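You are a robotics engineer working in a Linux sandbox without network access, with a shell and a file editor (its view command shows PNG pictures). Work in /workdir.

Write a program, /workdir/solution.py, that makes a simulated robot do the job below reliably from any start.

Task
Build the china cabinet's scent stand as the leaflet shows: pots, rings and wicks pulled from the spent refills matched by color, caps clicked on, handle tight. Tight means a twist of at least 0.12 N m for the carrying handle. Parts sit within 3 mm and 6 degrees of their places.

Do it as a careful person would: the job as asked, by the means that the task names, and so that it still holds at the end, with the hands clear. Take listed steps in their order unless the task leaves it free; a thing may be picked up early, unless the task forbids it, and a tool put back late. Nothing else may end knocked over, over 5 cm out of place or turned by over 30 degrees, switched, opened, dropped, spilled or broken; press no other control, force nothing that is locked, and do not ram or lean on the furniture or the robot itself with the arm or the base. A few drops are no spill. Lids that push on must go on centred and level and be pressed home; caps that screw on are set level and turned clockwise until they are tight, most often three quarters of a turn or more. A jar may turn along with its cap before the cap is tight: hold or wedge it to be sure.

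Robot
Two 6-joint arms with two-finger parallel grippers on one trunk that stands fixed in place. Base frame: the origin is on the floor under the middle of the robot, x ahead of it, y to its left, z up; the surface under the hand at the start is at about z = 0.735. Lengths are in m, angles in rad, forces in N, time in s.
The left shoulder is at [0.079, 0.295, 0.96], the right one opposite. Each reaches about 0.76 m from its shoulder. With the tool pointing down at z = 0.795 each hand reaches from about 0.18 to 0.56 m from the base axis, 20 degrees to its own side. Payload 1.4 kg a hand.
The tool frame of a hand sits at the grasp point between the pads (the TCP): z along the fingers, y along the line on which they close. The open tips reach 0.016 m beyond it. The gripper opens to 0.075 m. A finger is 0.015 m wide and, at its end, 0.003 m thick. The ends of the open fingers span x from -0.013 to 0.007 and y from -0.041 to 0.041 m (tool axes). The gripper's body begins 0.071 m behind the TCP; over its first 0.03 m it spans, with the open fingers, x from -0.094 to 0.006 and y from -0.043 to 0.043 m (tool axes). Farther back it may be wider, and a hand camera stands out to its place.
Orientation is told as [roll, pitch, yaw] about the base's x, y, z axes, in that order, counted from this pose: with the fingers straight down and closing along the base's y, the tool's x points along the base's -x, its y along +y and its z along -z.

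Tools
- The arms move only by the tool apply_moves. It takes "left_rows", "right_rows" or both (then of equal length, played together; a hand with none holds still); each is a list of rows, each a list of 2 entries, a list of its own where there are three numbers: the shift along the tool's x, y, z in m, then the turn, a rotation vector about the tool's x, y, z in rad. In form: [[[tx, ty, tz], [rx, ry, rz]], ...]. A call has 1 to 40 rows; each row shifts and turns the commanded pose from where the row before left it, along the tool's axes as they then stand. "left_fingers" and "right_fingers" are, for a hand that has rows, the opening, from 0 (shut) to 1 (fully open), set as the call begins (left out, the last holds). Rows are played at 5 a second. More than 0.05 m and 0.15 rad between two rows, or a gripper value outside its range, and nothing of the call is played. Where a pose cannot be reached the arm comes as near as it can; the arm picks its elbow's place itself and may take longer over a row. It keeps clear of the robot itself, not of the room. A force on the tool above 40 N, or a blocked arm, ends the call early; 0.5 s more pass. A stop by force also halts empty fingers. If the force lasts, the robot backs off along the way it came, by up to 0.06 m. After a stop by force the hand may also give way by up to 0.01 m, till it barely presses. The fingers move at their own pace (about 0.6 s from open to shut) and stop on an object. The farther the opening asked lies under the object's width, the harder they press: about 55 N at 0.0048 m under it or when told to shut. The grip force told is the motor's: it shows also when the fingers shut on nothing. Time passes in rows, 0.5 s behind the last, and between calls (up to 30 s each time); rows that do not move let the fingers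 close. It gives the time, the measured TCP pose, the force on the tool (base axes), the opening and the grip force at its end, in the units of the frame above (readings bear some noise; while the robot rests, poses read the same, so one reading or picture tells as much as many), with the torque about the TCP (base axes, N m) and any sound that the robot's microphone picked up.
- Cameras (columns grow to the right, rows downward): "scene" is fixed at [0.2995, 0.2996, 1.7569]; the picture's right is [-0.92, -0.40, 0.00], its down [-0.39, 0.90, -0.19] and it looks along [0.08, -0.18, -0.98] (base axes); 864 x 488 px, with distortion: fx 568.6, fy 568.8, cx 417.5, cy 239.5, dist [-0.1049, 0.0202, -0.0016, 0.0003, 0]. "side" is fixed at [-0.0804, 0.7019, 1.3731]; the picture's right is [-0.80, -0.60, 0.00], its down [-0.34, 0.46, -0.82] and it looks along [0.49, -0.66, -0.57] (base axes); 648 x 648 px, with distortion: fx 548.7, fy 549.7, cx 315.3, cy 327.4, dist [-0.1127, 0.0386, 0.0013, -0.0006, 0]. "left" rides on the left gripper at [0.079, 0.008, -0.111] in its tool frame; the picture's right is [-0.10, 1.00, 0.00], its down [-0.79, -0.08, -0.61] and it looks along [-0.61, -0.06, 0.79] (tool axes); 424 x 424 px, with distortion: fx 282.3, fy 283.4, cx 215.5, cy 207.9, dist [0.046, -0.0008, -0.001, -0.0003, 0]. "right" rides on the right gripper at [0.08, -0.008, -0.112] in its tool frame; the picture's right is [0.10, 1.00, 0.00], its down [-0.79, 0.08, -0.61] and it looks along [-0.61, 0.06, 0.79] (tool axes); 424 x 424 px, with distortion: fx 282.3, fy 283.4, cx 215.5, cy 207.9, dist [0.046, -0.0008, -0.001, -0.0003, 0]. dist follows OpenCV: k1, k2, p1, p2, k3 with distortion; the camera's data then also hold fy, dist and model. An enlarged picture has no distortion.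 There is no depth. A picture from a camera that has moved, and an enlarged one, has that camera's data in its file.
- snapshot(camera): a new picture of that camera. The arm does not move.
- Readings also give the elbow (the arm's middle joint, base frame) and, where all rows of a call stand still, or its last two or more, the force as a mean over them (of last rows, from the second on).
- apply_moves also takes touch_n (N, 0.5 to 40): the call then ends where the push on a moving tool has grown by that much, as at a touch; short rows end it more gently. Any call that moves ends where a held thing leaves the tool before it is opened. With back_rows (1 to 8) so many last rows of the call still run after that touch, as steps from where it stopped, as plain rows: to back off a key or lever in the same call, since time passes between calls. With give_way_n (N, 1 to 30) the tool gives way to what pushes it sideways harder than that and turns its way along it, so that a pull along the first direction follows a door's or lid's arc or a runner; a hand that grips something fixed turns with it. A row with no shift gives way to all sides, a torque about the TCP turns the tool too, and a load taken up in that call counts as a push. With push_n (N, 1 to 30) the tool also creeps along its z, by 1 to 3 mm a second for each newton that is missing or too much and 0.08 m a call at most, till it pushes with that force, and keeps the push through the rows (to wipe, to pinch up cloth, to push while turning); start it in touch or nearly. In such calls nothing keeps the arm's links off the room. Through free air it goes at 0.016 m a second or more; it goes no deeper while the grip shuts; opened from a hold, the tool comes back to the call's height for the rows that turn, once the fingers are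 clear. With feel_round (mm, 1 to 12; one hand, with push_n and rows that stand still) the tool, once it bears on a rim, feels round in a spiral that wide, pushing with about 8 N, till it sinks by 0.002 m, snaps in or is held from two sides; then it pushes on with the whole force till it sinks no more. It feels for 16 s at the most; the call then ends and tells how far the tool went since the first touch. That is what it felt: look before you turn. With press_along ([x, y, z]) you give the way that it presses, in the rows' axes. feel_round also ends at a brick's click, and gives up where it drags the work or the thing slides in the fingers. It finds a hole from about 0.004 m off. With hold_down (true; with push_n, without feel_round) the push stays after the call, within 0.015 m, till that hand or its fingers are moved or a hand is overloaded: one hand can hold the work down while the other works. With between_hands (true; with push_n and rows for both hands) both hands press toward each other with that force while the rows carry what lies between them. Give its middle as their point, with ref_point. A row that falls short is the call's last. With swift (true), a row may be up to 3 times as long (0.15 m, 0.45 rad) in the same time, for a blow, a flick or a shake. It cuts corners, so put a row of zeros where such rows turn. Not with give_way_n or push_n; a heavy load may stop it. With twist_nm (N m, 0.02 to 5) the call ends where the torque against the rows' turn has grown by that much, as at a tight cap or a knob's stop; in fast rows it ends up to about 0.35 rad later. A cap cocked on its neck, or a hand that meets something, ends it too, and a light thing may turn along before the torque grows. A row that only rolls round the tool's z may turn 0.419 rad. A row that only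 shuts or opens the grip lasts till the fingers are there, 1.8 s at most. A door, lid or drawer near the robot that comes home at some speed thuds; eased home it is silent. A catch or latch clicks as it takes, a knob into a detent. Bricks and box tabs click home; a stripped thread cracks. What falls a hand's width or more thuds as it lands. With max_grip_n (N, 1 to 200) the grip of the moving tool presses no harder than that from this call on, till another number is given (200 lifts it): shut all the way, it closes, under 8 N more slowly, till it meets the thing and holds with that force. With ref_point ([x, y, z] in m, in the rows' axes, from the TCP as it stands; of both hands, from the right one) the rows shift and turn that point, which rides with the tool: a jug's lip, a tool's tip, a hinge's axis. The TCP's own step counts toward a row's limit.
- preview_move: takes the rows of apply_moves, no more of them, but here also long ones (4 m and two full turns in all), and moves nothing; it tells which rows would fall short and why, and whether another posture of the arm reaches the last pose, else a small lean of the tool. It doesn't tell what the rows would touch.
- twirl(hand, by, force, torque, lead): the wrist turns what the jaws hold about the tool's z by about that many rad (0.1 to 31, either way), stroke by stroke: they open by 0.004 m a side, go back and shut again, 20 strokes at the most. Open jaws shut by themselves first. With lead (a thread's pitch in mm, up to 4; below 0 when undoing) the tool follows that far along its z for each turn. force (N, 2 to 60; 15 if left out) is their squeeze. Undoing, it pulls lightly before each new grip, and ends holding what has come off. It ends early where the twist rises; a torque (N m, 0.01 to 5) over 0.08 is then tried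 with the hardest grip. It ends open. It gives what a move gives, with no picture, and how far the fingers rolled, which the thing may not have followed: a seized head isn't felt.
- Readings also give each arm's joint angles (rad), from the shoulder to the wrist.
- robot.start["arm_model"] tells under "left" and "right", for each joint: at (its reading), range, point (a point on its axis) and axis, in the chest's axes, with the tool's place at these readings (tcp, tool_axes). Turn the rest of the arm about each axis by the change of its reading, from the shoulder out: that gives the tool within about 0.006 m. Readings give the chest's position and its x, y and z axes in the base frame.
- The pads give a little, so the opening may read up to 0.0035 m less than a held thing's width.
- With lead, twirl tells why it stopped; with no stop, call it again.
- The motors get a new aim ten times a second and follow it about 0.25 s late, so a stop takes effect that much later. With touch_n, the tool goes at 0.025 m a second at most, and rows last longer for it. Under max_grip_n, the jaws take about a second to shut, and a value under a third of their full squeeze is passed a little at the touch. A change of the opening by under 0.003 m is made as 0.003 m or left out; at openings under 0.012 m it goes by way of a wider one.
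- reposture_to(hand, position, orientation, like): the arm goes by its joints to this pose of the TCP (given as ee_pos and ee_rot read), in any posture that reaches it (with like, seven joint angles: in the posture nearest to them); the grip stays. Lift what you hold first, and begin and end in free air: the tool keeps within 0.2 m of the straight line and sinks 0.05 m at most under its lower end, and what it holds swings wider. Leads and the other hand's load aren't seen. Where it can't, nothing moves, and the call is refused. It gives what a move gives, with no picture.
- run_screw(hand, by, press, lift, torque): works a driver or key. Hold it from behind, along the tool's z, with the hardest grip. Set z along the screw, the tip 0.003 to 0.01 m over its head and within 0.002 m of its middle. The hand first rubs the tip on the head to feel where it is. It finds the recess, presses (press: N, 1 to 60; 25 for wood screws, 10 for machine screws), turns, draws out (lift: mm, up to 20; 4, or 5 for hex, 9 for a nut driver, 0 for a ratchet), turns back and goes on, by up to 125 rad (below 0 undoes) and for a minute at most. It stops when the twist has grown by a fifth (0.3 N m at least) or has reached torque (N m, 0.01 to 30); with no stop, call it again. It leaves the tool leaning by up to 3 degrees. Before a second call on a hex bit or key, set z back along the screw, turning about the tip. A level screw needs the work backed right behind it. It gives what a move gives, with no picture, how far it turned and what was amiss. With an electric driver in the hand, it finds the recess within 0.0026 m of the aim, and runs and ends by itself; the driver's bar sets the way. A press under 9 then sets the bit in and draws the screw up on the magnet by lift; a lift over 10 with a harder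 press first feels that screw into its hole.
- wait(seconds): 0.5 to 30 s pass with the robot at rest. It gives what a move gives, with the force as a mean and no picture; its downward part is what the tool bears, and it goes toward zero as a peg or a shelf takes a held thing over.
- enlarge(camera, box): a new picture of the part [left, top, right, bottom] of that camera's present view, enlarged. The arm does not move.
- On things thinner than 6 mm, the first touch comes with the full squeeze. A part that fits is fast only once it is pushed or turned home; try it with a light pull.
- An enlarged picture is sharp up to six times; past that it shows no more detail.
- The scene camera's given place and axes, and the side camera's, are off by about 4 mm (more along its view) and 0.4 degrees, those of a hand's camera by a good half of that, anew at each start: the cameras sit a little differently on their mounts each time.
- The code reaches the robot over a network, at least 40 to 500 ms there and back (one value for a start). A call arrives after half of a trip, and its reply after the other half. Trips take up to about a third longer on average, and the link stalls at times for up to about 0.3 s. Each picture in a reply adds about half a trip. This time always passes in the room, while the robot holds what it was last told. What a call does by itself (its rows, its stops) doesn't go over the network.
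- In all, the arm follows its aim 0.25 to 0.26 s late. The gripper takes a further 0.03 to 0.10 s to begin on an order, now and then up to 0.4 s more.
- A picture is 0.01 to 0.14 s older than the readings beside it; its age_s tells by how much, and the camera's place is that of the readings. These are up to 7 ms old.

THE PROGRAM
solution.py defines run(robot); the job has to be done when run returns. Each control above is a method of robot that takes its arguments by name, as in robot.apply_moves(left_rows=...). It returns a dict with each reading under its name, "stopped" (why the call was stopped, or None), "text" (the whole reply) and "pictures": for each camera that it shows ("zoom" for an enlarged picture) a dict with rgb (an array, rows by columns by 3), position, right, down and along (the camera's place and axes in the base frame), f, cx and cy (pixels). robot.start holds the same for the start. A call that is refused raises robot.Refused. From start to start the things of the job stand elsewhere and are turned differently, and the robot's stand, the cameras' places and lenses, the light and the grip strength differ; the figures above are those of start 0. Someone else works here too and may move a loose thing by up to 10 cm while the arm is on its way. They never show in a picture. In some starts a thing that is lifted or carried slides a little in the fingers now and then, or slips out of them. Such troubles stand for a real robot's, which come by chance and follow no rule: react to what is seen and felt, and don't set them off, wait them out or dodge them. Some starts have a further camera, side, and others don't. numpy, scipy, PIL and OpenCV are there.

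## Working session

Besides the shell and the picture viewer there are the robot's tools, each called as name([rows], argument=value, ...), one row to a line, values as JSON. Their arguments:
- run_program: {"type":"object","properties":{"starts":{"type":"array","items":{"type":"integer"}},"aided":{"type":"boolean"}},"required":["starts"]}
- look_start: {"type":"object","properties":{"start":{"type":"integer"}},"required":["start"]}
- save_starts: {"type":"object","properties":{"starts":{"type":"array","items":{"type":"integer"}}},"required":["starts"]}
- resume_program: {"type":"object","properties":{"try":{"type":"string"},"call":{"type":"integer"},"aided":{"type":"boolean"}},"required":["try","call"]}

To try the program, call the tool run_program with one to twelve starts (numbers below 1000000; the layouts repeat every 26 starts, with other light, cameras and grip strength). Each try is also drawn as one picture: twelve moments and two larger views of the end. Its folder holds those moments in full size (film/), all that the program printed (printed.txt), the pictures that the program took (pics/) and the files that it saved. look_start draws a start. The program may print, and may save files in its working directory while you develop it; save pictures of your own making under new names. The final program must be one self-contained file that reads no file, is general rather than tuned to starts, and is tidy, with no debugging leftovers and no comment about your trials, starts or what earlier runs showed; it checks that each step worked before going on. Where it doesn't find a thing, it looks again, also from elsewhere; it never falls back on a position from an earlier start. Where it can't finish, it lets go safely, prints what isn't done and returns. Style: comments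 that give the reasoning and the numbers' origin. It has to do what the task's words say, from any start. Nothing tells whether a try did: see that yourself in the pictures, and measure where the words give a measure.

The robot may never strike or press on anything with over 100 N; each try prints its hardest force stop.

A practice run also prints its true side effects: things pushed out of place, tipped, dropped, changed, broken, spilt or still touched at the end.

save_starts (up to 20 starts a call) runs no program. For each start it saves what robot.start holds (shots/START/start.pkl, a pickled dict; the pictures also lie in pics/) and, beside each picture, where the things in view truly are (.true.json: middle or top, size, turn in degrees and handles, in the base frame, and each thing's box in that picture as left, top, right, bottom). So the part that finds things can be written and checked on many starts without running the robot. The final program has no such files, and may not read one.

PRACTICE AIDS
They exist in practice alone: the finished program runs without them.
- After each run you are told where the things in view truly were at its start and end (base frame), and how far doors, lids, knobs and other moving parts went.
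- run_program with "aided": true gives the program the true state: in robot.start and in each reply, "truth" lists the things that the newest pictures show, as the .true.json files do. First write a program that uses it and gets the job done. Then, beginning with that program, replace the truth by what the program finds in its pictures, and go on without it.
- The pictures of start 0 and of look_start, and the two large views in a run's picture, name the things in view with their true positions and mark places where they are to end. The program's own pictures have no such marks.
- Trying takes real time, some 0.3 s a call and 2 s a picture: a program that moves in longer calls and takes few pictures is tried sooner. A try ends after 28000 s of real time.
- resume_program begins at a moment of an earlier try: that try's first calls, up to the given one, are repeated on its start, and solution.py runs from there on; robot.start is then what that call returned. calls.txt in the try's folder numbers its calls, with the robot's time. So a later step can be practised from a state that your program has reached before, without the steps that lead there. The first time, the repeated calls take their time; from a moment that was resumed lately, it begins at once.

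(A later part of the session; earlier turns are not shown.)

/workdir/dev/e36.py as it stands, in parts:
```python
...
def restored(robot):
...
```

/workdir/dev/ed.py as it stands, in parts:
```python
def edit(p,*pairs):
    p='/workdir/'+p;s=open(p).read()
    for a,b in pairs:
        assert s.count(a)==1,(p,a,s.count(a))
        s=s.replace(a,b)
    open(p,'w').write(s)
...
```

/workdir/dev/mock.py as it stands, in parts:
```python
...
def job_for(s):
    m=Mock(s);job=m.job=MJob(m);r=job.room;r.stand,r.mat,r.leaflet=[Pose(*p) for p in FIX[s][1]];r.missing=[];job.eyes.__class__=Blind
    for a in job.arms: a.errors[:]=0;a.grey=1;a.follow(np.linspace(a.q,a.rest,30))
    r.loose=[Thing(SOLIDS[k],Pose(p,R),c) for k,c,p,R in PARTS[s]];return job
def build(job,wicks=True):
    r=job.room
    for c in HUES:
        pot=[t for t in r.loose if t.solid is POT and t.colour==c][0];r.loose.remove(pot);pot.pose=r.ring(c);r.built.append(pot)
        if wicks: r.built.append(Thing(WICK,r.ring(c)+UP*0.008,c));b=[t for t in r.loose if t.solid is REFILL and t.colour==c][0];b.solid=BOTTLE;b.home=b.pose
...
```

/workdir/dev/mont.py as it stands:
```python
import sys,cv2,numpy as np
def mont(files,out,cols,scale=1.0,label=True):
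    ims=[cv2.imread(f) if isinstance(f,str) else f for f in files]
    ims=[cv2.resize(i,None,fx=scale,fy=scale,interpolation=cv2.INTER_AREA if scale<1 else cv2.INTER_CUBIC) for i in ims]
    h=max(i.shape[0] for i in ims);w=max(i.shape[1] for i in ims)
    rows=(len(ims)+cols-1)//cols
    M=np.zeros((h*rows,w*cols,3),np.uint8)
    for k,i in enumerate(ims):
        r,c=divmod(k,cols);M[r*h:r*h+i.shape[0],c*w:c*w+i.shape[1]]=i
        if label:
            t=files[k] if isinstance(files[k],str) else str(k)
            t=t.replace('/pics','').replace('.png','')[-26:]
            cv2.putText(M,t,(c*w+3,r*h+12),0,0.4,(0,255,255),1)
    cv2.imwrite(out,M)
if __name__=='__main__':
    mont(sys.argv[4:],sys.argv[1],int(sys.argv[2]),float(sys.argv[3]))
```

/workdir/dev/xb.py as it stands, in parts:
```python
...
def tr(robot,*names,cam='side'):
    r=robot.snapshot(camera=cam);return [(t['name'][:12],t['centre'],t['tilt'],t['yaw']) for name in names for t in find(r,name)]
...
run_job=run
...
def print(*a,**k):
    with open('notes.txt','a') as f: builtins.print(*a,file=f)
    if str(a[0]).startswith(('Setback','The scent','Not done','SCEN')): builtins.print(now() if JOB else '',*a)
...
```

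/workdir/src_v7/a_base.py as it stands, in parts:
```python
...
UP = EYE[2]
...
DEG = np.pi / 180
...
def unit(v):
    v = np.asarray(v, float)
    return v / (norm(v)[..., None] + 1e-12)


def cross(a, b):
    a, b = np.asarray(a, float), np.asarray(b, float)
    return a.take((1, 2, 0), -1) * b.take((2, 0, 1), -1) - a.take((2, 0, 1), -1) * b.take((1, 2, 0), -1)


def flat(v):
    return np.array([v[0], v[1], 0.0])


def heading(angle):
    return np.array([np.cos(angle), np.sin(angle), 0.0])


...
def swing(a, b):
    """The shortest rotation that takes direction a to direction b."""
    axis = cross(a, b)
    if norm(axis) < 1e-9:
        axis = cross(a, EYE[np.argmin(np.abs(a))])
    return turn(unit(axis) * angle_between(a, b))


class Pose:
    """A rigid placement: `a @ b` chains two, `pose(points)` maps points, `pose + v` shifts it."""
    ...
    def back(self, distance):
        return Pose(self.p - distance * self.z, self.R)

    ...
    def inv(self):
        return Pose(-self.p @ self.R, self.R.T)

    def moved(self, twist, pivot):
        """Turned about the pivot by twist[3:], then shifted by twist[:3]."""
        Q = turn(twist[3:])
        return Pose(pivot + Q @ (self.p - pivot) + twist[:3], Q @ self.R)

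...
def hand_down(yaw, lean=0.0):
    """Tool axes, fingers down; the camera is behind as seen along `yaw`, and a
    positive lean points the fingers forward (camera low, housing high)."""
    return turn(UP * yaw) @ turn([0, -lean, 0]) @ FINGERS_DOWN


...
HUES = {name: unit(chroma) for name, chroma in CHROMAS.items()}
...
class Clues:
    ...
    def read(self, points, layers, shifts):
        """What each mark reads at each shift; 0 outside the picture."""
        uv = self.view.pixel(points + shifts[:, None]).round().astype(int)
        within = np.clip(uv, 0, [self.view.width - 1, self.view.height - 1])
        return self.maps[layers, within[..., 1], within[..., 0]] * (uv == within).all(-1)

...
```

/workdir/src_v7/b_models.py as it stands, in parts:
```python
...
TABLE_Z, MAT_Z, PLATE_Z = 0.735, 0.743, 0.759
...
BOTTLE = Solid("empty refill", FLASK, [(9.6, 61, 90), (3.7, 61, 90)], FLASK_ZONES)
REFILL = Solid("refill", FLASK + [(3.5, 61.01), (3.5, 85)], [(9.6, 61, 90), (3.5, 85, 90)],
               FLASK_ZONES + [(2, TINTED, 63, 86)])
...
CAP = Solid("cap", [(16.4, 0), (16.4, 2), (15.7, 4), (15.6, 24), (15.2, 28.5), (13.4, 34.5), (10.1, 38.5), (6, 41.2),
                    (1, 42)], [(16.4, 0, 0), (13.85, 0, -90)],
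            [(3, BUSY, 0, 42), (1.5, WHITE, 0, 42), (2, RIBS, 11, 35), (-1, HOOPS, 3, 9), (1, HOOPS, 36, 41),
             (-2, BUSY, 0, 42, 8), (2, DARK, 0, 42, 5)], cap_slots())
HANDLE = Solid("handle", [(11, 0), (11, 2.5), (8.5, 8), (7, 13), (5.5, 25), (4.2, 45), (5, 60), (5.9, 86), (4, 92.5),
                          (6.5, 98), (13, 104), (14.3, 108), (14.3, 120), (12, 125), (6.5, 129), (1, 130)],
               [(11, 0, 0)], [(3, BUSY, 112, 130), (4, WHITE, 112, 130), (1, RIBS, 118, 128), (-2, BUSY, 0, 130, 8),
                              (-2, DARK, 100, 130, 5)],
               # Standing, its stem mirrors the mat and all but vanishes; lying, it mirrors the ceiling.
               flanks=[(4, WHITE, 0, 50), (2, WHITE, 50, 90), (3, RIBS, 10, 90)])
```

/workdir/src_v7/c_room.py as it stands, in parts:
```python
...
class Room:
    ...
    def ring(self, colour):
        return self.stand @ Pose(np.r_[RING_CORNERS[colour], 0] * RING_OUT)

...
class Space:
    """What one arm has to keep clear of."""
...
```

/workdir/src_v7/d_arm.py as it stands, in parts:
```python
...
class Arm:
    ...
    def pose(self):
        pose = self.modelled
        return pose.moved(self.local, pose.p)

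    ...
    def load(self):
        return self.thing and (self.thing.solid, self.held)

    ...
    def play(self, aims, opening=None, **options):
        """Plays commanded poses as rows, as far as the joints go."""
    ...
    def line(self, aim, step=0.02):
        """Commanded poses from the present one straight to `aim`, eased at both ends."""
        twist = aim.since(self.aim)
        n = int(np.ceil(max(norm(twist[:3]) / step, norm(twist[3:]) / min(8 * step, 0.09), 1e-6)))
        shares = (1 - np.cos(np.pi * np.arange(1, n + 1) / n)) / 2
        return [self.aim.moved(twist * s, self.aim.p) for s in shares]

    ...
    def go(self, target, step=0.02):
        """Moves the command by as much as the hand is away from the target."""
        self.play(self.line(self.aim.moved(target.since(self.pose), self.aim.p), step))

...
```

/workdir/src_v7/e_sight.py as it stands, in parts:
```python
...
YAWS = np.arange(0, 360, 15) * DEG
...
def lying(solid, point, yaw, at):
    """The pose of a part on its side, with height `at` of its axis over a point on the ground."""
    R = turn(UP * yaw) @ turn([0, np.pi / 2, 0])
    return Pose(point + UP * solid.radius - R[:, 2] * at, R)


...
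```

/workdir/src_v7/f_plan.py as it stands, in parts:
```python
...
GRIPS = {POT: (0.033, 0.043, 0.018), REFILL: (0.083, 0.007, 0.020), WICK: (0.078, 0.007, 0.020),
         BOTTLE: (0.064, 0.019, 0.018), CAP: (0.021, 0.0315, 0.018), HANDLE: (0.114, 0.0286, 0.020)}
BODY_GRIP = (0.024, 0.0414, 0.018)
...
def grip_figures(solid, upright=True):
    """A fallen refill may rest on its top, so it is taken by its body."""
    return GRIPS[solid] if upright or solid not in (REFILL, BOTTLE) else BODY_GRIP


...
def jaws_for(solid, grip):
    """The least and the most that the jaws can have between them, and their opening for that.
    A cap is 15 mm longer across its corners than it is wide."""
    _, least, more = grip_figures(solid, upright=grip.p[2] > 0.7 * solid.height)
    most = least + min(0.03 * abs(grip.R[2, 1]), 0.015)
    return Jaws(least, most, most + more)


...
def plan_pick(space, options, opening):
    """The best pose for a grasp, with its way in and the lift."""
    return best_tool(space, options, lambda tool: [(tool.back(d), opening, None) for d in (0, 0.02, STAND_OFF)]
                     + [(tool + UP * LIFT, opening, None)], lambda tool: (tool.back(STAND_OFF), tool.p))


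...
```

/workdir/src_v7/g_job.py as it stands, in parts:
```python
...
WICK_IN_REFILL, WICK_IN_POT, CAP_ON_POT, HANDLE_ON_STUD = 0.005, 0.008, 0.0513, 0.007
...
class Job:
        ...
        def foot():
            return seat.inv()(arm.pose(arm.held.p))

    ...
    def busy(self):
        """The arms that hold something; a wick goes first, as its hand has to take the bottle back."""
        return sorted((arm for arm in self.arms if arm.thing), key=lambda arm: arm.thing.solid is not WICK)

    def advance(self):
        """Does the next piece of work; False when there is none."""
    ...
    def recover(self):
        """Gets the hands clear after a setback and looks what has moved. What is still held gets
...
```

View /workdir/pics/m1.png

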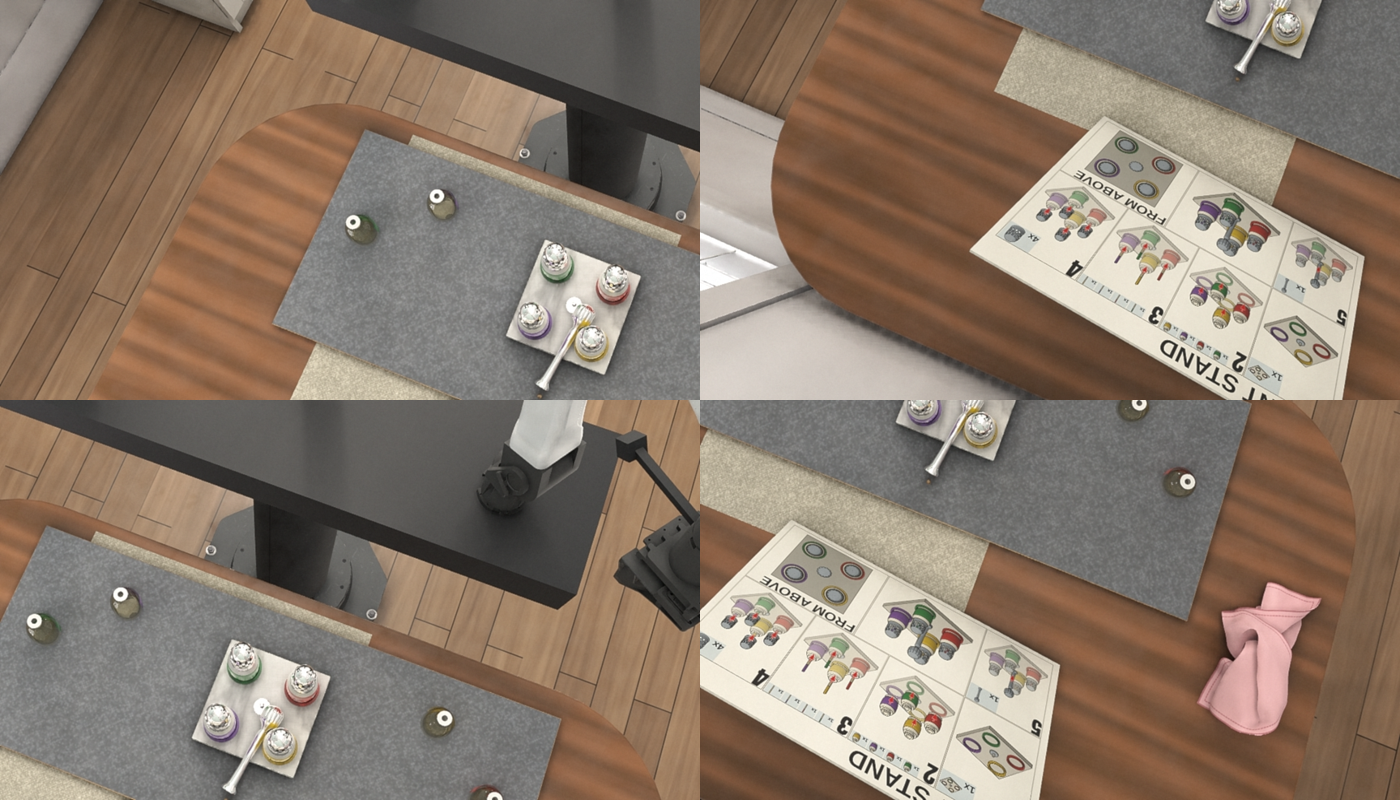

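```bash
cd /workdir && for d in runs/0[1-4]*; do n=$(wc -l < $d/calls.txt 2>/dev/null); inj=$(grep -c "SCEN" $d/printed.txt $d/notes.txt 2>/dev/null | awk -F: '{s+=$2} END{print s}'); k=$(grep -h -c "left the tool\|slipped" $d/printed.txt); echo "$(basename $d) calls $n inj $inj slips $k"; done | awk '$3>500 && $5==0' | tee tmp/full_list.txt | awk '{n++; if($7>0) m++} END{print n,m}'; awk '$7>0' tmp/full_list.txt; for r in $(awk '$7>0{print $1}' tmp/full_list.txt); do echo == $r; [ -f runs/$r/notes.txt ] && grep -h -B2 "left the tool\|slipped" runs/$r/notes.txt | cut -c1-150 | head -9; done
```

```text
54 8
023_start5 calls 12255 inj 0 slips 1
028_start105 calls 883 inj 0 slips 1
028_start108 calls 788 inj 0 slips 1
028_start115 calls 614 inj 0 slips 1
031_start111 calls 923 inj 0 slips 2
038_start210 calls 909 inj 0 slips 2
038_start233 calls 871 inj 0 slips 2
044_start261 calls 836 inj 0 slips 1
== 023_start5
== 028_start105
[ 106 t  163 r  245 c  45]   close left red pot  score 0.84 share 0.85/223 moved [-1.4 -1.  -0.5] [-0.  -0.1  0. ] est-true [-5.1 -7.1 -0.3] tilt 0.1/
[ 109 t  167 r  250 c  45] clasp left red pot lean 20 w 0.0413
Setback: the left arm stopped: stopped in row 6 (left hand): the held thing left the tool; the commanded pose is now the measured one.
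== 028_start108
[ 680 t 1109 r 1820 c 235]   close right handle  score 0.85 share 0.70/180 moved [-3.3 -0.  -0.3] [ 0.3 -0.1 -0. ] est-true [-8.2  1.  -0.3] tilt 0.3/
[ 686 t 1115 r 1827 c 235] clasp right handle lean 33 w 0.0277
Setback: the right arm stopped: stopped in row 1 (right hand): the held thing left the tool; the commanded pose is now the measured one.
== 028_start115
[ 563 t  939 r 1548 c 182]   close left cap  score 0.77 share 0.78/205 moved [-2.1  0.2  1.4] [-0.5  2.4 -3.3] est-true [-5.3 -0.2  1.8] tilt 88.7/89 
[ 569 t  949 r 1554 c 182] clasp left cap lean 41 w 0.0309
Setback: the left arm stopped: stopped in row 4 (left hand): the held thing left the tool; the commanded pose is now the measured one.
== 031_start111
[ 105 t  152 r  257 c  37]   close left red pot  score 0.85 share 0.86/222 moved [-0.4  0.3  0.3] [-0.6 -0.2  0. ] est-true [-1.5 -5.4  0.4] tilt 0.6/
[ 111 t  158 r  265 c  37] clasp left red pot lean 19 w 0.0418
[ 113 t  162 r  270 c  37] STOP left [-0.48    0.407   1.663   0.609   0.0048 -0.002 ] 14 [-0.3325  0.2925  2.1459  0.3359 -0.0189 -0.0965] ['stopped 
Setback: the left arm stopped: stopped in row 7 (left hand): the held thing left the tool; the commanded pose is now the measured one.
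--
[ 128 t  189 r  325 c  50]   close right red pot  score 0.77 share 0.85/224 moved [-1.3  1.7 -2.4] [-0.4  0.1  4.9] est-true [-2.7 -3.4 -2.8] tilt 89.
[ 132 t  194 r  332 c  50] clasp right red pot lean 10 w 0.0411
[ 133 t  196 r  336 c  50] STOP right [ 0.658   1.035   0.953   1.007  -0.1468 -0.731 ] 4 [ 0.6628  1.0288  0.9759  0.9862 -0.1433 -0.7322] ['stopped 
Setback: the right arm stopped: stopped in row 4 (right hand): the held thing left the tool; the commanded pose is now the measured one.
== 038_start210
[ 103 t  177 r  238 c  29]   close right red pot  score 0.81 share 0.84/222 moved [ 0.2 -0.7  0.1] [-0.2 -0.1 -0. ] est-true [ 4.1 -0.5  0.2] tilt 0.2
[ 106 t  182 r  243 c  29] clasp right red pot lean 20 w 0.041
[ 108 t  187 r  251 c  29] STOP right [ 0.721   0.543   1.714   0.496  -0.0018  0.122 ] 13 [0.7334 0.5849 1.698  0.4774 0.0005 0.1142] ['stopped in ro
Setback: the right arm stopped: stopped in row 12 (right hand): the held thing left the tool; the commanded pose is now the measured one.
--
[ 833 t 1515 r 2597 c 287]   close right handle  score 0.85 share 0.73/198 moved [0.5 0.4 0.1] [-0.2  0.5 -0. ] est-true [4.  0.9 0.1] tilt 0.5/0 yaw 
[ 839 t 1523 r 2606 c 287] clasp right handle lean 27 w 0.0274
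[ 840 t 1525 r 2611 c 287] STOP right [ 0.452   0.941   0.813   0.873  -0.0158  0.045 ] 4 [ 0.4539  0.9467  0.7868  0.8966 -0.0164  0.0477] ['stopped 
Setback: the right arm stopped: stopped in row 4 (right hand): the held thing left the tool; the commanded pose is now the measured one.
== 038_start233
[  66 t  117 r  152 c  21]   close right purple pot  score 0.84 share 0.81/226 moved [-1.   1.6  2.6] [ 0.1  0.2 -0. ] est-true [-5.3 -5.1  2.8] tilt 
[  71 t  123 r  159 c  21] clasp right purple pot lean 27 w 0.0418
[  73 t  127 r  165 c  21] STOP right [0.913  0.974  0.878  0.784  0.0022 0.002 ] 14 [ 0.5745  0.984   1.0272  0.673  -0.0154 -0.0247] ['stopped in ro
Setback: the right arm stopped: stopped in row 6 (right hand): the held thing left the tool; the commanded pose is now the measured one.
--
[ 784 t 1228 r 2080 c 206]   close left handle  score 0.70 share 0.61/184 moved [-3.1  3.6 -0.3] [ 0.2 -0.1 -0. ] est-true [-6.7 -4.7 -0.3] tilt 0.2/0
[ 787 t 1232 r 2084 c 206] clasp left handle lean 20 w 0.0278
[ 788 t 1234 r 2088 c 206] STOP left [-0.225   0.522   1.506   0.826   0.0488  0.052 ] 4 [-0.2213  0.5097  1.5281  0.8123  0.0526  0.0494] ['stopped i
Setback: the left arm stopped: stopped in row 4 (left hand): the held thing left the tool; the commanded pose is now the measured one.
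== 044_start261
```

```bash
cd /workdir && sed -n 80,200p dev/xb.py; cat dev/full.py dev/e35.py dev/lg.py; cat tmp/scen.txt
```

```text
    return f"est-true {np.round((c-t['centre'])*1e3,1)} tilt {np.arccos(np.clip(pose.z[2],-1,1))/DEG:.1f}/{t['tilt']} yaw {np.arctan2(pose.z[1],pose.z[0])/DEG:.0f}/{t['yaw']}"
def lean_of(arm): return round(np.arccos(np.clip(-arm.pose.z[2],-1,1))/DEG)
def jpg(rgb): return cv2.imencode('.webp',rgb,[cv2.IMWRITE_WEBP_QUALITY,101])[1].tobytes()
def keep2(tag,view,**k):
    LOG.append(dict(tag=tag,img=jpg(view.rgb),p=view.pose.p,R=view.pose.R,f=view.f,c=view.centre,dist=view.dist,n=JOB[0].robot.n,truth=(JOB[0].robot.last or {}).get('truth'),**k))
PRESS=[]
def note(tag,*a):
    if tag=='found': return
    if tag=='cal':
        print(now(),'cal',a[0].name,a[1],'err deg',np.round(a[0].errors[:6]/DEG,1),'shift',np.round(a[0].errors[10:13]*1e3,1))
    elif tag=='top': keep2('top',a[1],state=dumps(a[0]))
    elif tag=='survey':
        r=a[0].room;print(now(),'survey loose',len(r.loose),'built',len(r.built),'missing',[str(t) for t in r.missing])
    elif tag=='stand':
        eyes,arm,view,located,before=a;keep2('stand',view,state=before,ok=located is not None)
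        print(now(),'  stand',arm.name,'FAILED' if located is None else f'moved {np.round((located.pose@view.pose.inv())(eyes.room.stand.p)*1e3-eyes.room.stand.p*1e3,1)}')
    elif tag=='close':
        eyes,arm,view,thing,pose,pivot,turns,shifts,spread,score,found,fit=a
        keep2('close',view,state=dumps(eyes,arm,thing,pose,pivot,turns,shifts,spread),name=str(thing),held=arm.thing is thing,score=score,share=fit.share,fit=PR(fit.pose))
        print(now(),'  close',arm.name,thing,'held' if arm.thing is thing else '',f'score {score:.2f} share {fit.share:.2f}/{fit.count} moved',np.round(fit.twist[:3]*1e3,1),np.round(fit.twist[3:]/DEG,1),truth_of(thing,fit.pose))
    elif tag=='clasp': print(now(),'clasp',a[1].name,a[2],'lean',lean_of(a[1]),'w',a[1].width)
    elif tag=='down': print(now(),'down',a[1].name,a[2],a[2].pose.p)
    elif tag=='above': print(now(),'above',a[1].name,a[1].thing,'lean',lean_of(a[1]),'miss',np.round((a[1].pose(a[1].held.p)-a[2].p)*1e3,1))
    elif tag=='lowered': print(now(),'lowered',a[1].thing,'height',round(a[3]*1e3,1),'miss',np.round((a[1].pose(a[1].held.p)-a[2].p)*1e3,1)[:2])
    elif tag=='left': print(now(),'left',a[2],'off seat',np.round((a[2].pose.p-a[3].p)*1e3,1))
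    elif tag=='press': print(now(),'press',a[2],'lag',np.round((a[1].aim.p-a[1].read.p)*1e3),'F',a[1].force,'snap' in a[1].reply['text'])
    elif tag=='pull': print(now(),'pull',[l for l in a[1].reply['text'].split('\n') if 'heard' in l],'w',a[1].width)
    elif tag=='stroke': print(now(),'stroke turned',round(a[2]/DEG),'stops',a[3],'T',a[1].torque)
    elif tag=='check': print(now(),'check stand',f'share {a[1].share:.2f}/{a[1].count}',np.round(a[1].twist[:2]*1e3,1),round(a[1].twist[5]/DEG,1))
    elif tag=='plan': print(now(),'plan',a[1],a[2].arm.name,f'cost {a[2].cost:.1f} at',a[1].middle,'rest',a[2].rest and a[2].rest.p)
    elif tag=='stop': print(now(),'STOP',a[0].name,a[0].q,len(a[2]),inverse(a[0].base,a[3][-1]),[l for l in a[1].split('\n') if 'reach' in l or 'stop' in l])
    elif tag=='job': JOB[:]=[a[0]];a[0].robot=a[0].eyes.robot
    else: print(now(),tag,*a)
import builtins
def print(*a,**k):
    with open('notes.txt','a') as f: builtins.print(*a,file=f)
    if str(a[0]).startswith(('Setback','The scent','Not done','SCEN')): builtins.print(now() if JOB else '',*a)
_take=Arm.take
def take(a,r):
    _take(a,r);a.force=np.array(r[a.name+'_wrist_force']);a.torque=np.array(r[a.name+'_ft_torque']);a.reply=r
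Arm.take=take
def main(robot): run_job(robot)
import os
def scenario(tag,n):
    for i in range(99):
        try: os.mkdir(f'/workdir/tmp/{tag}_{i}');return i%n
        except FileExistsError: pass
def with_faults(robot,steps,drops=(),secret=False):
    drops=list(drops);follow=Arm.follow
    def faulty(arm,way,pace=1.0):
        if arm.thing and drops and arm.thing.solid is drops[0][0] and not arm.other.thing is arm.thing:
            _,share=drops.pop(0);print(now(),'FAULT: dropping',arm.thing)
            n=max(2,min(int(share*len(way)),len(way)-4));follow(arm,way[:n],pace);thing=arm.thing;arm.thing=None
            play=arm.play;arm.play=lambda aims,**k: play(aims,0.06);follow(arm,way[n-1:n+3],1);del arm.play
            arm.thing=thing;arm.grip(0)
        follow(arm,way,pace)
    Arm.follow=faulty
    pull=Job.pull_wick;todo=[1]*secret
    def pull2(job,arm):
        refill,held=arm.thing,arm.held
        pull(job,arm)
        if todo:
            todo.pop();print(now(),'FAULT: bottle off in secret');h=arm.other;h.thing=None;h.grip(.075)
            refill.solid=REFILL;arm.thing,arm.held,arm.errand=refill,held,job.pull_wick
            raise Trouble('fake')
    Job.pull_wick=pull2
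    undone=Job.undone
    Job.undone=lambda job:[u for u in undone(job) if u in steps or u[0] is BOTTLE]
    LIMIT[:]=[420,1500]
    run_job(robot)
def main(robot):
    k=scenario('c',4);print('SCENARIO',k)
    def both(c): return [(POT,c),(WICK,c)]
    with_faults(robot,*[(both('yellow'),[],True),(both('green'),[],True),(both('purple'),[(REFILL,.55)]),(both('red'),[(REFILL,.3)])][k])
"""Reading the logs of whole jobs."""
import sys,glob,pickle,io,types,os
sys.path.insert(0,'/workdir/dev')
exec(''.join(open(f).read() for f in sorted(glob.glob('/workdir/src/[a-g]_*.py'))))
from mont import mont
np.set_printoptions(precision=4,suppress=True,linewidth=200)
SOLIDS=dict(POT=POT,BOTTLE=BOTTLE,REFILL=REFILL,WICK=WICK,CAP=CAP,HANDLE=HANDLE,STUD=STUD)
def mkobj(n,d):
    c=globals()[n];o=c.__new__(c);o.__dict__.update(d);return o
class Un(pickle.Unpickler):
    def persistent_load(s,k): return SOLIDS.get(k)
    def find_class(s,m,n):
        if n in globals() and not m.startswith(('numpy','builtins','copyreg','collections','scipy')): return globals()[n]
        return super().find_class(m,n)
def state(l): return Un(io.BytesIO(l['state'])).load()
def rgb_of(l): return l['rgb'] if 'rgb' in l else cv2.imdecode(np.frombuffer(l['img'],np.uint8),1)
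def lview(l):
    R=l['R'];return View(dict(rgb=rgb_of(l),right=R[:,0],down=R[:,1],along=R[:,2],position=l['p'],f=l['f'][0],fy=l['f'][1],cx=l['c'][0],cy=l['c'][1],dist=l['dist']))
def load(run,*tags):
    d=sorted(glob.glob(f'/workdir/runs/{run}*'))[0]
    return [l for l in pickle.load(open(d+'/log.pkl','rb')) if not tags or l['tag'] in tags]
def draw(view,points,scale=1,im=None,col=(0,255,255),rad=1):
    if im is None: im=cv2.resize(view.rgb[...,::-1],None,fx=scale,fy=scale,interpolation=cv2.INTER_CUBIC)
    if len(points):
        for u in view.pixel(np.array(points)):
            if np.abs(u).max()<5000: cv2.circle(im,tuple(int(x) for x in ((u+.5)*scale-.5)*8),int(rad*8),col,-1,cv2.LINE_AA,3)
    return im
def medges(model,pose,view): return posed_edges(model(pose.inv()(view.pose.p)),pose)[:,:3]
def label(im,t,y=26): cv2.putText(im,t,(4,y),0,.5,(0,0,0),3);cv2.putText(im,t,(4,y),0,.5,(0,255,255),1);return im
def note(*a): pass
def snap(*a): pass
Room.refuted=[]
['h2',[.15],[.6],[None,.5],[None,1.0]]
```

```bash
cd /workdir && grep -n "grip_figures\|BODY_GRIP\|LIFT" src/*.py && python3 - <<'E'
import pickle,numpy as np
F=pickle.load(open('/workdir/dev/fix.pkl','rb'))
for s in F: print(s,np.round(F[s][1][0][0][:2],2),np.round(F[s][1][2][0][:2],2),end=' | ')
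E
cat dev/ed.py; sed -n '/    def laying/,/def raking/p' src/f_plan.py; sed -n '/    def pick/,/def close_in/p' src/g_job.py
```

```text
src/f_plan.py:8:BODY_GRIP = (0.024, 0.0414, 0.018)
src/f_plan.py:14:LIFT = 0.04
src/f_plan.py:27:def grip_figures(solid, upright=True):
src/f_plan.py:29:    return GRIPS[solid] if upright or solid not in (REFILL, BOTTLE) else BODY_GRIP
src/f_plan.py:35:    grip = Pose(UP * grip_figures(solid, upright)[0], hand_down(0, lean))
src/f_plan.py:42:    _, least, more = grip_figures(solid, upright=grip.p[2] > 0.7 * solid.height)
src/f_plan.py:93:                     + [(tool + UP * LIFT, opening, None)], lambda tool: (tool.back(STAND_OFF), tool.p))
src/f_plan.py:170:        solid, height = self.solid, grip_figures(self.solid, False)[0]
src/g_job.py:153:        was, now = (pose(UP * grip_figures(thing.solid, expected.upright)[0]) for pose in (expected.pose, thing.pose))
src/g_job.py:175:        arm.shift(UP * (ENTRY[thing.solid][1] if perched else LIFT), 0.012)
src/g_job.py:391:        self.clasp(helper, refill, errand, BODY_GRIP[1], BODY_GRIP[1])
0 [0.43 0.13] [0.71 0.13] | 1 [0.44 0.1 ] [0.71 0.15] | 2 [ 0.44 -0.05] [ 0.72 -0.1 ] | 3 [0.42 0.05] [0.65 0.12] | 4 [ 0.42 -0.01] [0.66 0.05] | 5 [0.44 0.05] [0.75 0.02] | 6 [0.43 0.1 ] [0.74 0.04] | 7 [0.44 0.15] [0.67 0.25] | 8 [0.43 0.05] [ 0.68 -0.09] | 9 [0.48 0.04] [0.79 0.  ] | 10 [0.45 0.14] [0.69 0.24] | 11 [0.42 0.09] [0.71 0.09] | 12 [0.37 0.  ] [ 0.68 -0.12] | 13 [0.53 0.05] [0.84 0.18] | 14 [0.43 0.1 ] [0.67 0.15] | 15 [0.48 0.05] [ 0.78 -0.09] | 16 [0.43 0.15] [0.7  0.28] | 17 [0.43 0.1 ] [0.69 0.07] | 18 [ 0.43 -0.01] [ 0.73 -0.09] | 19 [0.48 0.1 ] [0.77 0.16] | 20 [0.48 0.05] [0.69 0.12] | 21 [0.43 0.11] [0.73 0.12] | 22 [0.43 0.1 ] [ 0.74 -0.  ] | 23 [0.43 0.1 ] [0.73 0.12] | 24 [0.48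 0.15] [0.75 0.18] | 25 [0.49 0.05] [0.77 0.06] | def edit(p,*pairs):
    p='/workdir/'+p;s=open(p).read()
    for a,b in pairs:
        assert s.count(a)==1,(p,a,s.count(a))
        s=s.replace(a,b)
    open(p,'w').write(s)
def between(p,a,b,new):
    p='/workdir/'+p;s=open(p).read();i=s.index(a);k=s.index(b,i) if b else len(s)
    open(p,'w').write(s[:i]+new+s[k:])
    def laying(self, later):
        """The best way to lay a lying thing where a later way can take it or, failing that, just
        nearer. A cap is so nearly a ball that the jaws hold it at any angle to its axis; that lets
        the arm take it from its own side, at full stretch."""
        solid, height = self.solid, grip_figures(self.solid, False)[0]
        yaw = np.arctan2(*self.thing.pose.z[[1, 0]])
        point = self.thing.pose(UP * height)
        pose = lying(solid, point - UP * solid.radius, yaw, height)
        least = min((way.cost for way in later), default=0)
        onward = cache(lambda spot, i: min(self.take(lying(solid, spot, YAWS[i], height), later)[0] - least, 5))
        grasps, clearing = [], max(0.0215 - solid.radius, 0)  # the tips reach 16 mm beyond the grasp point
        for (arm, space), askew in product(self.spaces.items(), YAWS if solid is CAP else (0, np.pi)):
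            tools = [(100 * more, Pose(point, hand_down(yaw + askew, lean * DEG)).back(clearing + more))
                     for lean in (10, 24, 32, 38, 43, 47, 50) for more in (0, 0.004)]
            cost, tool = plan_pick(space, tools, jaws_for(solid, pose.inv() @ tools[0][1]).opening)
            grasps.append((cost + 2 * min(abs(np.sin(askew)), 0.6), (arm, tool)))  # square on, the hold is surest

        def surcharge(grasp):
            arm, tool = grasp
            grip = pose.inv() @ tool

            def there(place):
                spot, i = place
                rest = lying(solid, spot, YAWS[i], height) @ grip
                cost = plan_place(self.spaces[arm], [(0, rest)], solid, grip.inv())[0]
                if cost < np.inf:  # it may come to lie a little askew
                    cost += np.mean([onward(spot, k % len(YAWS)) for k in (i - 1, i, i + 1)])
                return cost, rest

            places = [(cost, (spot, i)) for cost, spot in self.spots(arm) for i in range(len(YAWS))]
            cost, rest = cheapest(places, there, 1.5)
            return MOVE + least + cost, (Way(cost, arm, grip, rest), tool)

        return cheapest(grasps, surcharge, MOVE + least + 2.5)

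    def raking(self):
    def pick(self, arm, thing, tool, errand):
        """Takes a thing from the table, unless a close look calls for another plan."""
        expected, self.trying = copy.copy(thing), tool
        perched, thing.perched = thing.perched, False
        least, most, opening = jaws_for(thing.solid, thing.pose.inv() @ tool)
        self.park(arm.other)
        self.travel(arm, tool.back(STAND_OFF), opening)
        self.eyes.inspect(arm, thing)
        self.eyes.check_colour(thing)
        was, now = (pose(UP * grip_figures(thing.solid, expected.upright)[0]) for pose in (expected.pose, thing.pose))
        # The grasp follows the thing; a lying one in its whole turn, or at need in its heading only.
        axes = expected.pose.z, thing.pose.z
        turns = [EYE] if thing.upright else [swing(*axes), swing(*map(flat, axes))]
        options = []
        for (cost, R), spin, less in product(enumerate(turns), span(8 * DEG, 4 * DEG), (0, 0.003)):
            option = tool.moved(np.r_[now - was, turn_of(turn(UP * spin) @ R)], was).back(less)
            tips = option(whole_hand(FINGER_CORNERS, [ZERO], opening))
            rise = max((self.room.ground(tips, 0.005) + 0.0025 - tips[:, 2]).max(), 0)
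            options.append((0.3 * cost + 10 * abs(spin) + 500 * less + 100 * rise, option + UP * rise))
        _, tool = plan_pick(Space(self.room, arm, [thing]), options, opening)
        if tool is None or thing.colour != expected.colour or angle_between(thing.pose.z, expected.pose.z) > 45 * DEG:
            note('replan', thing, tool is None)
            self.room.shunned.append(self.trying)
            return
        self.close_in(arm, tool)
        if thing.solid is WICK and not thing.upright:  # it is so thin that the tips have to bear on the ground
            arm.shift(UP * -0.010, 0.004)
        self.stale = True
        self.clasp(arm, thing, errand, least, most)
        self.room.loose.remove(thing)
        thing.away = True
        arm.shift(UP * (ENTRY[thing.solid][1] if perched else LIFT), 0.012)

    @staticmethod
    def close_in(arm, tool):
```

```bash
cd /workdir && cat > dev/q48.py <<'E'
"""Which grasps on a handle that lies in the stand are possible?"""
import sys
sys.argv=sys.argv[:1]+['x']
exec(open('/workdir/dev/mock.py').read().split("if __name__")[0])
def done(s):
    job=job_for(s);build(job);r=job.room
    for c,t in zip(HUES,[t for t in r.loose if t.solid is CAP]):
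        r.loose.remove(t);t.pose=r.ring(c)+UP*CAP_ON_POT;t.colour=c;r.built.append(t)
    return job,[t for t in r.loose if t.solid is HANDLE][0]
def fallen(r,dx,dy,yaw):
    z=unit([-np.cos(yaw),-np.sin(yaw),.155]);mid=flat(r.stand.p)+[dx,dy,.767]
    return Pose(mid-.065*z,swing(UP,z))
if __name__=='__main__':
  for s in (1,2,4,7,9,12,13,19,24):
    job,h=done(s);r=job.room
    for dx,dy,yaw in ((.059,.01,0),(.07,0,0),(.07,-.005,.1)):
        h.pose=fallen(r,dx,dy,yaw);out=[]
        for at in (.012,.022,.035,.05):
            best=(np.inf,None)
            for arm in job.arms:
                sp=Space(r,arm,[h],other=False);yw=np.arctan2(*h.pose.z[[1,0]])
                for ask in (0,np.pi):
                  for d in (0,-10,10,-20,20):
                    for lean in (0,10,17,24,32,38,43,50):
                        c,t=plan_pick(sp,[(0,Pose(h.pose(UP*at),hand_down(yw+ask+d*DEG,lean*DEG)).back(.007))],.03)
                        c+=abs(d)/10
                        if c<best[0]: best=(c,f'{arm.name[0]} d{d} l{lean}')
            out.append(f'{at}: {best[0]:.1f} {best[1]}')
        print(s,r.stand.p[:2],dx,dy,yaw,' | '.join(out),flush=True)
E
OMP_NUM_THREADS=1 python3 dev/q48.py
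```

```text
1 [0.436 0.097] 0.059 0.01 0 0.012: 0.4 l d0 l17 | 0.022: 0.1 l d0 l10 | 0.035: 0.3 l d0 l10 | 0.05: inf None
1 [0.436 0.097] 0.07 0 0 0.012: 0.0 l d0 l17 | 0.022: 0.0 l d0 l17 | 0.035: 0.1 l d0 l17 | 0.05: 0.8 l d0 l10
1 [0.436 0.097] 0.07 -0.005 0.1 0.012: 0.1 l d0 l17 | 0.022: 0.0 l d0 l17 | 0.035: 0.3 l d0 l10 | 0.05: inf NoneTraceback (most recent call last):
  File "/workdir/dev/q48.py", line 15, in <module>
    job,h=done(s);r=job.room
          ~~~~^^^
  File "/workdir/dev/q48.py", line 6, in done
    job=job_for(s);build(job);r=job.room
  File "<string>", line 59, in job_for
  File "<string>", line 1087, in follow
  File "<string>", line 1058, in play
  File "<string>", line 937, in call
TypeError: 'float' object is not callable
```

```bash
cd /workdir && sed -i 's/for ask in (0,np.pi)/for sk in (0,np.pi)/; s/yw+ask+/yw+sk+/' dev/q48.py && OMP_NUM_THREADS=1 python3 dev/q48.py
```

```text
1 [0.436 0.097] 0.059 0.01 0 0.012: 0.4 l d0 l17 | 0.022: 0.1 l d0 l10 | 0.035: 0.3 l d0 l10 | 0.05: inf None
1 [0.436 0.097] 0.07 0 0 0.012: 0.0 l d0 l17 | 0.022: 0.0 l d0 l17 | 0.035: 0.1 l d0 l17 | 0.05: 0.8 l d0 l10
1 [0.436 0.097] 0.07 -0.005 0.1 0.012: 0.1 l d0 l17 | 0.022: 0.0 l d0 l17 | 0.035: 0.3 l d0 l10 | 0.05: inf None
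2 [ 0.436 -0.052] 0.059 0.01 0 0.012: 0.9 r d0 l17 | 0.022: 1.5 r d0 l17 | 0.035: inf None | 0.05: inf None
2 [ 0.436 -0.052] 0.07 0 0 0.012: 0.0 r d0 l24 | 0.022: 0.3 r d0 l24 | 0.035: 0.1 r d0 l17 | 0.05: 1.8 r d0 l10
2 [ 0.436 -0.052] 0.07 -0.005 0.1 0.012: 0.8 r d0 l24 | 0.022: 0.2 r d0 l17 | 0.035: 1.8 r d0 l17 | 0.05: inf None
4 [ 0.423 -0.008] 0.059 0.01 0 0.012: inf None | 0.022: 3.2 r d10 l17 | 0.035: inf None | 0.05: inf None
4 [ 0.423 -0.008] 0.07 0 0 0.012: 0.1 r d0 l24 | 0.022: 0.3 r d0 l24 | 0.035: 0.6 r d0 l17 | 0.05: inf None
4 [ 0.423 -0.008] 0.07 -0.005 0.1 0.012: 0.8 r d0 l24 | 0.022: 3.4 r d-10 l24 | 0.035: 1.9 r d0 l17 | 0.05: inf None
7 [0.439 0.146] 0.059 0.01 0 0.012: 0.0 l d0 l10 | 0.022: 0.2 l d0 l10 | 0.035: 0.5 l d0 l10 | 0.05: inf None
7 [0.439 0.146] 0.07 0 0 0.012: 0.0 l d0 l17 | 0.022: 0.0 l d0 l17 | 0.035: 0.0 l d0 l10 | 0.05: 0.7 l d0 l10
7 [0.439 0.146] 0.07 -0.005 0.1 0.012: 0.1 l d0 l17 | 0.022: 0.0 l d0 l17 | 0.035: 0.0 l d0 l10 | 0.05: inf None
9 [0.479 0.039] 0.059 0.01 0 0.012: inf None | 0.022: inf None | 0.035: inf None | 0.05: inf None
9 [0.479 0.039] 0.07 0 0 0.012: 1.7 l d0 l32 | 0.022: inf None | 0.035: inf None | 0.05: inf None
9 [0.479 0.039] 0.07 -0.005 0.1 0.012: inf None | 0.022: inf None | 0.035: inf None | 0.05: inf None
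12 [0.374 0.001] 0.059 0.01 0 0.012: 0.1 r d0 l17 | 0.022: 0.0 l d0 l10 | 0.035: 0.2 r d0 l10 | 0.05: inf None
12 [0.374 0.001] 0.07 0 0 0.012: 0.0 l d0 l17 | 0.022: 0.0 l d0 l17 | 0.035: 0.0 l d0 l10 | 0.05: 0.8 l d0 l10
12 [0.374 0.001] 0.07 -0.005 0.1 0.012: 0.1 r d0 l17 | 0.022: 0.0 r d0 l17 | 0.035: 0.0 r d0 l10 | 0.05: inf None
13 [0.533 0.05 ] 0.059 0.01 0 0.012: inf None | 0.022: inf None | 0.035: inf None | 0.05: inf None
13 [0.533 0.05 ] 0.07 0 0 0.012: inf None | 0.022: inf None | 0.035: inf None | 0.05: inf None
13 [0.533 0.05 ] 0.07 -0.005 0.1 0.012: inf None | 0.022: inf None | 0.035: inf None | 0.05: inf None
19 [0.48  0.099] 0.059 0.01 0 0.012: inf None | 0.022: 7.6 l d-10 l17 | 0.035: inf None | 0.05: inf None
19 [0.48  0.099] 0.07 0 0 0.012: 0.3 l d0 l24 | 0.022: 0.3 l d0 l24 | 0.035: inf None | 0.05: inf None
19 [0.48  0.099] 0.07 -0.005 0.1 0.012: 1.3 l d0 l24 | 0.022: 3.4 l d-10 l24 | 0.035: inf None | 0.05: inf None
24 [0.475 0.149] 0.059 0.01 0 0.012: 0.4 l d0 l17 | 0.022: 1.5 l d0 l17 | 0.035: 1.1 l d0 l10 | 0.05: inf None
24 [0.475 0.149] 0.07 0 0 0.012: 0.0 l d0 l24 | 0.022: 0.3 l d0 l24 | 0.035: 0.1 l d0 l17 | 0.05: 1.6 l d0 l10
24 [0.475 0.149] 0.07 -0.005 0.1 0.012: 0.8 l d0 l24 | 0.022: 0.4 l d0 l17 | 0.035: 1.8 l d0 l17 | 0.05: inf None
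```

```bash
cd /workdir && python3 - <<'E'
exec(open('dev/ed.py').read())
edit('src/f_plan.py',
('''BODY_GRIP = (0.024, 0.0414, 0.018)
''','''# The same lower down: a fallen refill may rest on its top, and a fallen handle's knob may lie between the pots.
LOW_GRIPS = {REFILL: (0.024, 0.0414, 0.018), BOTTLE: (0.024, 0.0414, 0.018), HANDLE: (0.028, 0.011, 0.020)}
'''),
('''    """A fallen refill may rest on its top, so it is taken by its body."""
    return GRIPS[solid] if upright or solid not in (REFILL, BOTTLE) else BODY_GRIP
''','''    return (GRIPS if upright or solid not in (REFILL, BOTTLE) else LOW_GRIPS)[solid]
'''),
('''    _, least, more = grip_figures(solid, upright=grip.p[2] > 0.7 * solid.height)
''','''    _, least, more = (LOW_GRIPS if solid in LOW_GRIPS and grip.p[2] < 0.7 * solid.height else GRIPS)[solid]
'''),
('''        point = self.thing.pose(UP * height)
        pose = lying(solid, point - UP * solid.radius, yaw, height)
        least''','''        heights = [height] + list(LOW_GRIPS[HANDLE][0] + np.array([0.007, -0.006])) * (solid is HANDLE)
        least'''),
('''        for (arm, space), askew in product(self.spaces.items(), YAWS if solid is CAP else (0, np.pi)):
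            tools = [(100 * more, Pose(point, hand_down(yaw + askew, lean * DEG)).back(clearing + more))
                     for lean in (10, 24, 32, 38, 43, 47, 50) for more in (0, 0.004)]
            cost, tool = plan_pick(space, tools, jaws_for(solid, pose.inv() @ tools[0][1]).opening)
            grasps.append((cost + 2 * min(abs(np.sin(askew)), 0.6), (arm, tool)))  # square on, the hold is surest

        def surcharge(grasp):
            arm, tool = grasp
            grip = pose.inv() @ tool
''','''        for (arm, space), askew, at in product(self.spaces.items(), YAWS if solid is CAP else (0, np.pi), heights):
            point = self.thing.pose(UP * at)
            to_thing = lying(solid, point - UP * solid.radius, yaw, at).inv()
            tools = [(100 * more, Pose(point, hand_down(yaw + askew, lean * DEG)).back(clearing + more))
                     for lean in (10, 17, 24, 32, 38, 43, 47, 50) for more in (0, 0.004)]
            cost, tool = plan_pick(space, tools, jaws_for(solid, to_thing @ tools[0][1]).opening)
            # The hold is surest square on, and near the weight.
            grasps.append((cost + 2 * min(abs(np.sin(askew)), 0.6) + 30 * (height - at), (arm, tool, to_thing)))

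        def surcharge(grasp):
            arm, tool, to_thing = grasp
            grip = to_thing @ tool
'''))
edit('src/g_job.py',
('''        was, now = (pose(UP * grip_figures(thing.solid, expected.upright)[0]) for pose in (expected.pose, thing.pose))
''','''        was, now = (pose(UP * expected.pose.inv()(tool.p)[2]) for pose in (expected.pose, thing.pose))
'''),
("BODY_GRIP[1], BODY_GRIP[1])","LOW_GRIPS[REFILL][1], LOW_GRIPS[REFILL][1])"))
E
cat > dev/e37.py <<'E'
import os,glob
def scenario(tag,n):
    for i in range(999):
        try: os.mkdir(f'/workdir/tmp/{tag}_{i}');return i%n
        except FileExistsError: pass
E
sed -n '/^def restored/,/^def inject/p' dev/e36.py | sed '$d' >> dev/e37.py
cat >> dev/e37.py <<'E'
def topple(job,theta,dy):
    job.advance()
    while not job.busy(): job.advance()
    arm=job.busy()[0];d=heading(np.pi+theta*DEG);foot=arm.pose(arm.held.p)
    print('SCEN topple',theta,dy,'foot',foot)
    arm.go(arm.pose.moved(np.r_[0,dy,MAT_Z+.006-foot[2],cross(UP,d)*12*DEG],foot),.008)
    thing=arm.thing;arm.thing=None
    arm.play(arm.line(arm.aim+UP*.0,.01)+arm.line(arm.aim+UP*.04,.01),.075)
    arm.thing=thing
    try: arm.grip(0)
    except Trouble: pass
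    print('SCEN lies',tr(job.robot,'handle',cam='scene'))
    job.recover()
    h=[t for t in job.room.loose if t.solid is HANDLE]
    print('SCEN seen',h and (h[0].middle,h[0].pose.z))
def main(robot):
    global Job
    job=restored(robot);S=eval(open('/workdir/tmp/scen.txt').read())
    topple(job,*S[scenario(S[0],len(S)-1)+1])
    pick=Job.pick
    def pick2(j,arm,thing,tool,errand):
        pick(j,arm,thing,tool,errand)
        if arm.thing: print('SCEN lifted',thing,'at',round(arm.held.inv().p[2],3),'believed tilt',round(np.arccos((arm.pose@arm.held).z[2])/DEG),tr(robot,'handle',cam=arm.name))
    Job.pick=pick2
    real=Job;LIMIT[:]=[500,3000]
    class Job:
        clasp=real.clasp
        def __new__(c,r): return job
    run_job(robot)
E
echo "['t1',(0,0),(8,0),(-20,0),(35,0)]" > tmp/scen.txt; dev/b.sh e37.py
```

```text
(no output)
```

resume_program(try="038_start228", call=712, aided=true)

```text
start 228: the program ran to its end; ended at 1678 s after 187 calls; force stops 0; side effects: none; picture: runs/045_start228/film.png
truly, at the start (base frame, m): yellow scent pot middle [0.348, -0.092, 0.773], turned -108.0 degrees; yellow wick middle [0.415, 0.282, 0.788], turned -99.0 degrees; purple scent pot middle [0.4, 0.192, 0.773], turned -90.0 degrees; purple wick middle [0.415, -0.188, 0.788], turned -93.0 degrees; red scent pot middle [0.468, -0.113, 0.773], turned -87.0 degrees; red wick middle [0.49, 0.377, 0.788], turned -87.0 degrees; green scent pot middle [0.478, 0.239, 0.773], turned 2.0 degrees; green wick middle [0.49, -0.283, 0.788], turned -81.0 degrees; pierced cap middle [0.589, 0.202, 0.759], turned -32.0 degrees; pierced cap middle [0.638, -0.043, 0.759], turned -139.0 degrees; pierced cap middle [0.608, 0.28, 0.759], turned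 153.0 degrees; pierced cap middle [0.641, -0.175, 0.759], turned -152.0 degrees; carrying handle middle [0.615, 0.047, 0.808], turned 0.0 degrees; lilac refill bottle middle [0.415, -0.188, 0.773], turned -93.0 degrees; lemon refill bottle middle [0.415, 0.282, 0.773], turned -99.0 degrees; pine refill bottle middle [0.49, -0.283, 0.773], turned -81.0 degrees
truly, at the end (base frame, m): yellow scent pot middle [0.522, 0.09, 0.789], turned -84.0 degrees; yellow wick middle [0.523, 0.089, 0.807], turned -117.0 degrees; purple scent pot middle [0.524, 0.004, 0.789], turned -113.0 degrees; purple wick middle [0.524, 0.004, 0.807], turned -61.0 degrees; red scent pot middle [0.437, 0.091, 0.789], turned -63.0 degrees; green scent pot middle [0.437, 0.004, 0.789], turned -23.0 degrees; green wick middle [0.436, 0.003, 0.807], turned -34.0 degrees; pierced cap middle [0.522, 0.09, 0.832], turned 137.0 degrees; pierced cap middle [0.437, 0.004, 0.832], turned -36.0 degrees; pierced cap middle [0.524, 0.004, 0.832], turned 31.0 degrees; pierced cap middle [0.437, 0.091, 0.832], turned -162.0 degrees; carrying handle middle [0.465, 0.101, 0.769], turned -180.0 degrees; lemon refill bottle middle [0.417, 0.283, 0.773], turned -101.0 degrees; cherry refill bottle middle [0.495, 0.378, 0.773], turned -91.0 degrees; lilac refill bottle middle [0.417, -0.188, 0.773], turned -96.0 degrees; pine refill bottle middle [0.493, -0.283, 0.773], turned -79.0 degrees
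 SCEN from ('038_start228', 712) 1311.7 1311.7
[  16 t 1335 r   28 c   3] SCEN topple 0 0 foot [0.6091 0.0529 0.7763]
[  20 t 1341 r   39 c   3] SCEN lies [('carrying han', [0.603, 0.046, 0.809], 12, -1.0)]
[  30 t 1352 r   59 c  10] SCEN seen (array([0.5902, 0.0467, 0.808 ]), array([-0., -0.,  1.]))
[  33 t 1369 r   70 c  11] Setback: the handle is not where it was.
[  65 t 1437 r  152 c  28] SCEN lifted handle at 0.114 believed tilt 1 [('carrying han', [0.6, 0.047, 0.844], 11, -1.0)]
[  84 t 1469 r  194 c  29] Setback: the fingers miss the handle.
[ 100 t 1497 r  219 c  32] Setback: the fingers miss the handle.
[ 109 t 1506 r  240 c  40] Setback: the handle is out of reach.
[ 115 t 1518 r  260 c  48] Setback: the handle is out of reach.
[ 121 t 1530 r  279 c  56] Setback: the handle is out of reach.
[ 127 t 1543 r  299 c  65] Setback: the handle is out of reach.
[ 133 t 1555 r  319 c  74] Setback: the handle is out of reach.
[ 139 t 1568 r  340 c  82] Setback: the handle is out of reach.
[ 145 t 1581 r  360 c  91] Setback: the handle is out of reach.
[ 151 t 1594 r  381 c 100] Setback: the handle is out of reach.
[ 157 t 1607 r  403 c 110] Setback: the handle is out of reach.
[ 163 t 1621 r  426 c 119] Setback: the handle is out of reach.
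[ 169 t 1634 r  448 c 129] Setback: the handle is out of reach.
[ 175 t 1648 r  469 c 138] Setback: the handle is out of reach.
[ 181 t 1662 r  490 c 147] Setback: the handle is out of reach.
[ 187 t 1675 r  510 c 155] Not done: handle
```

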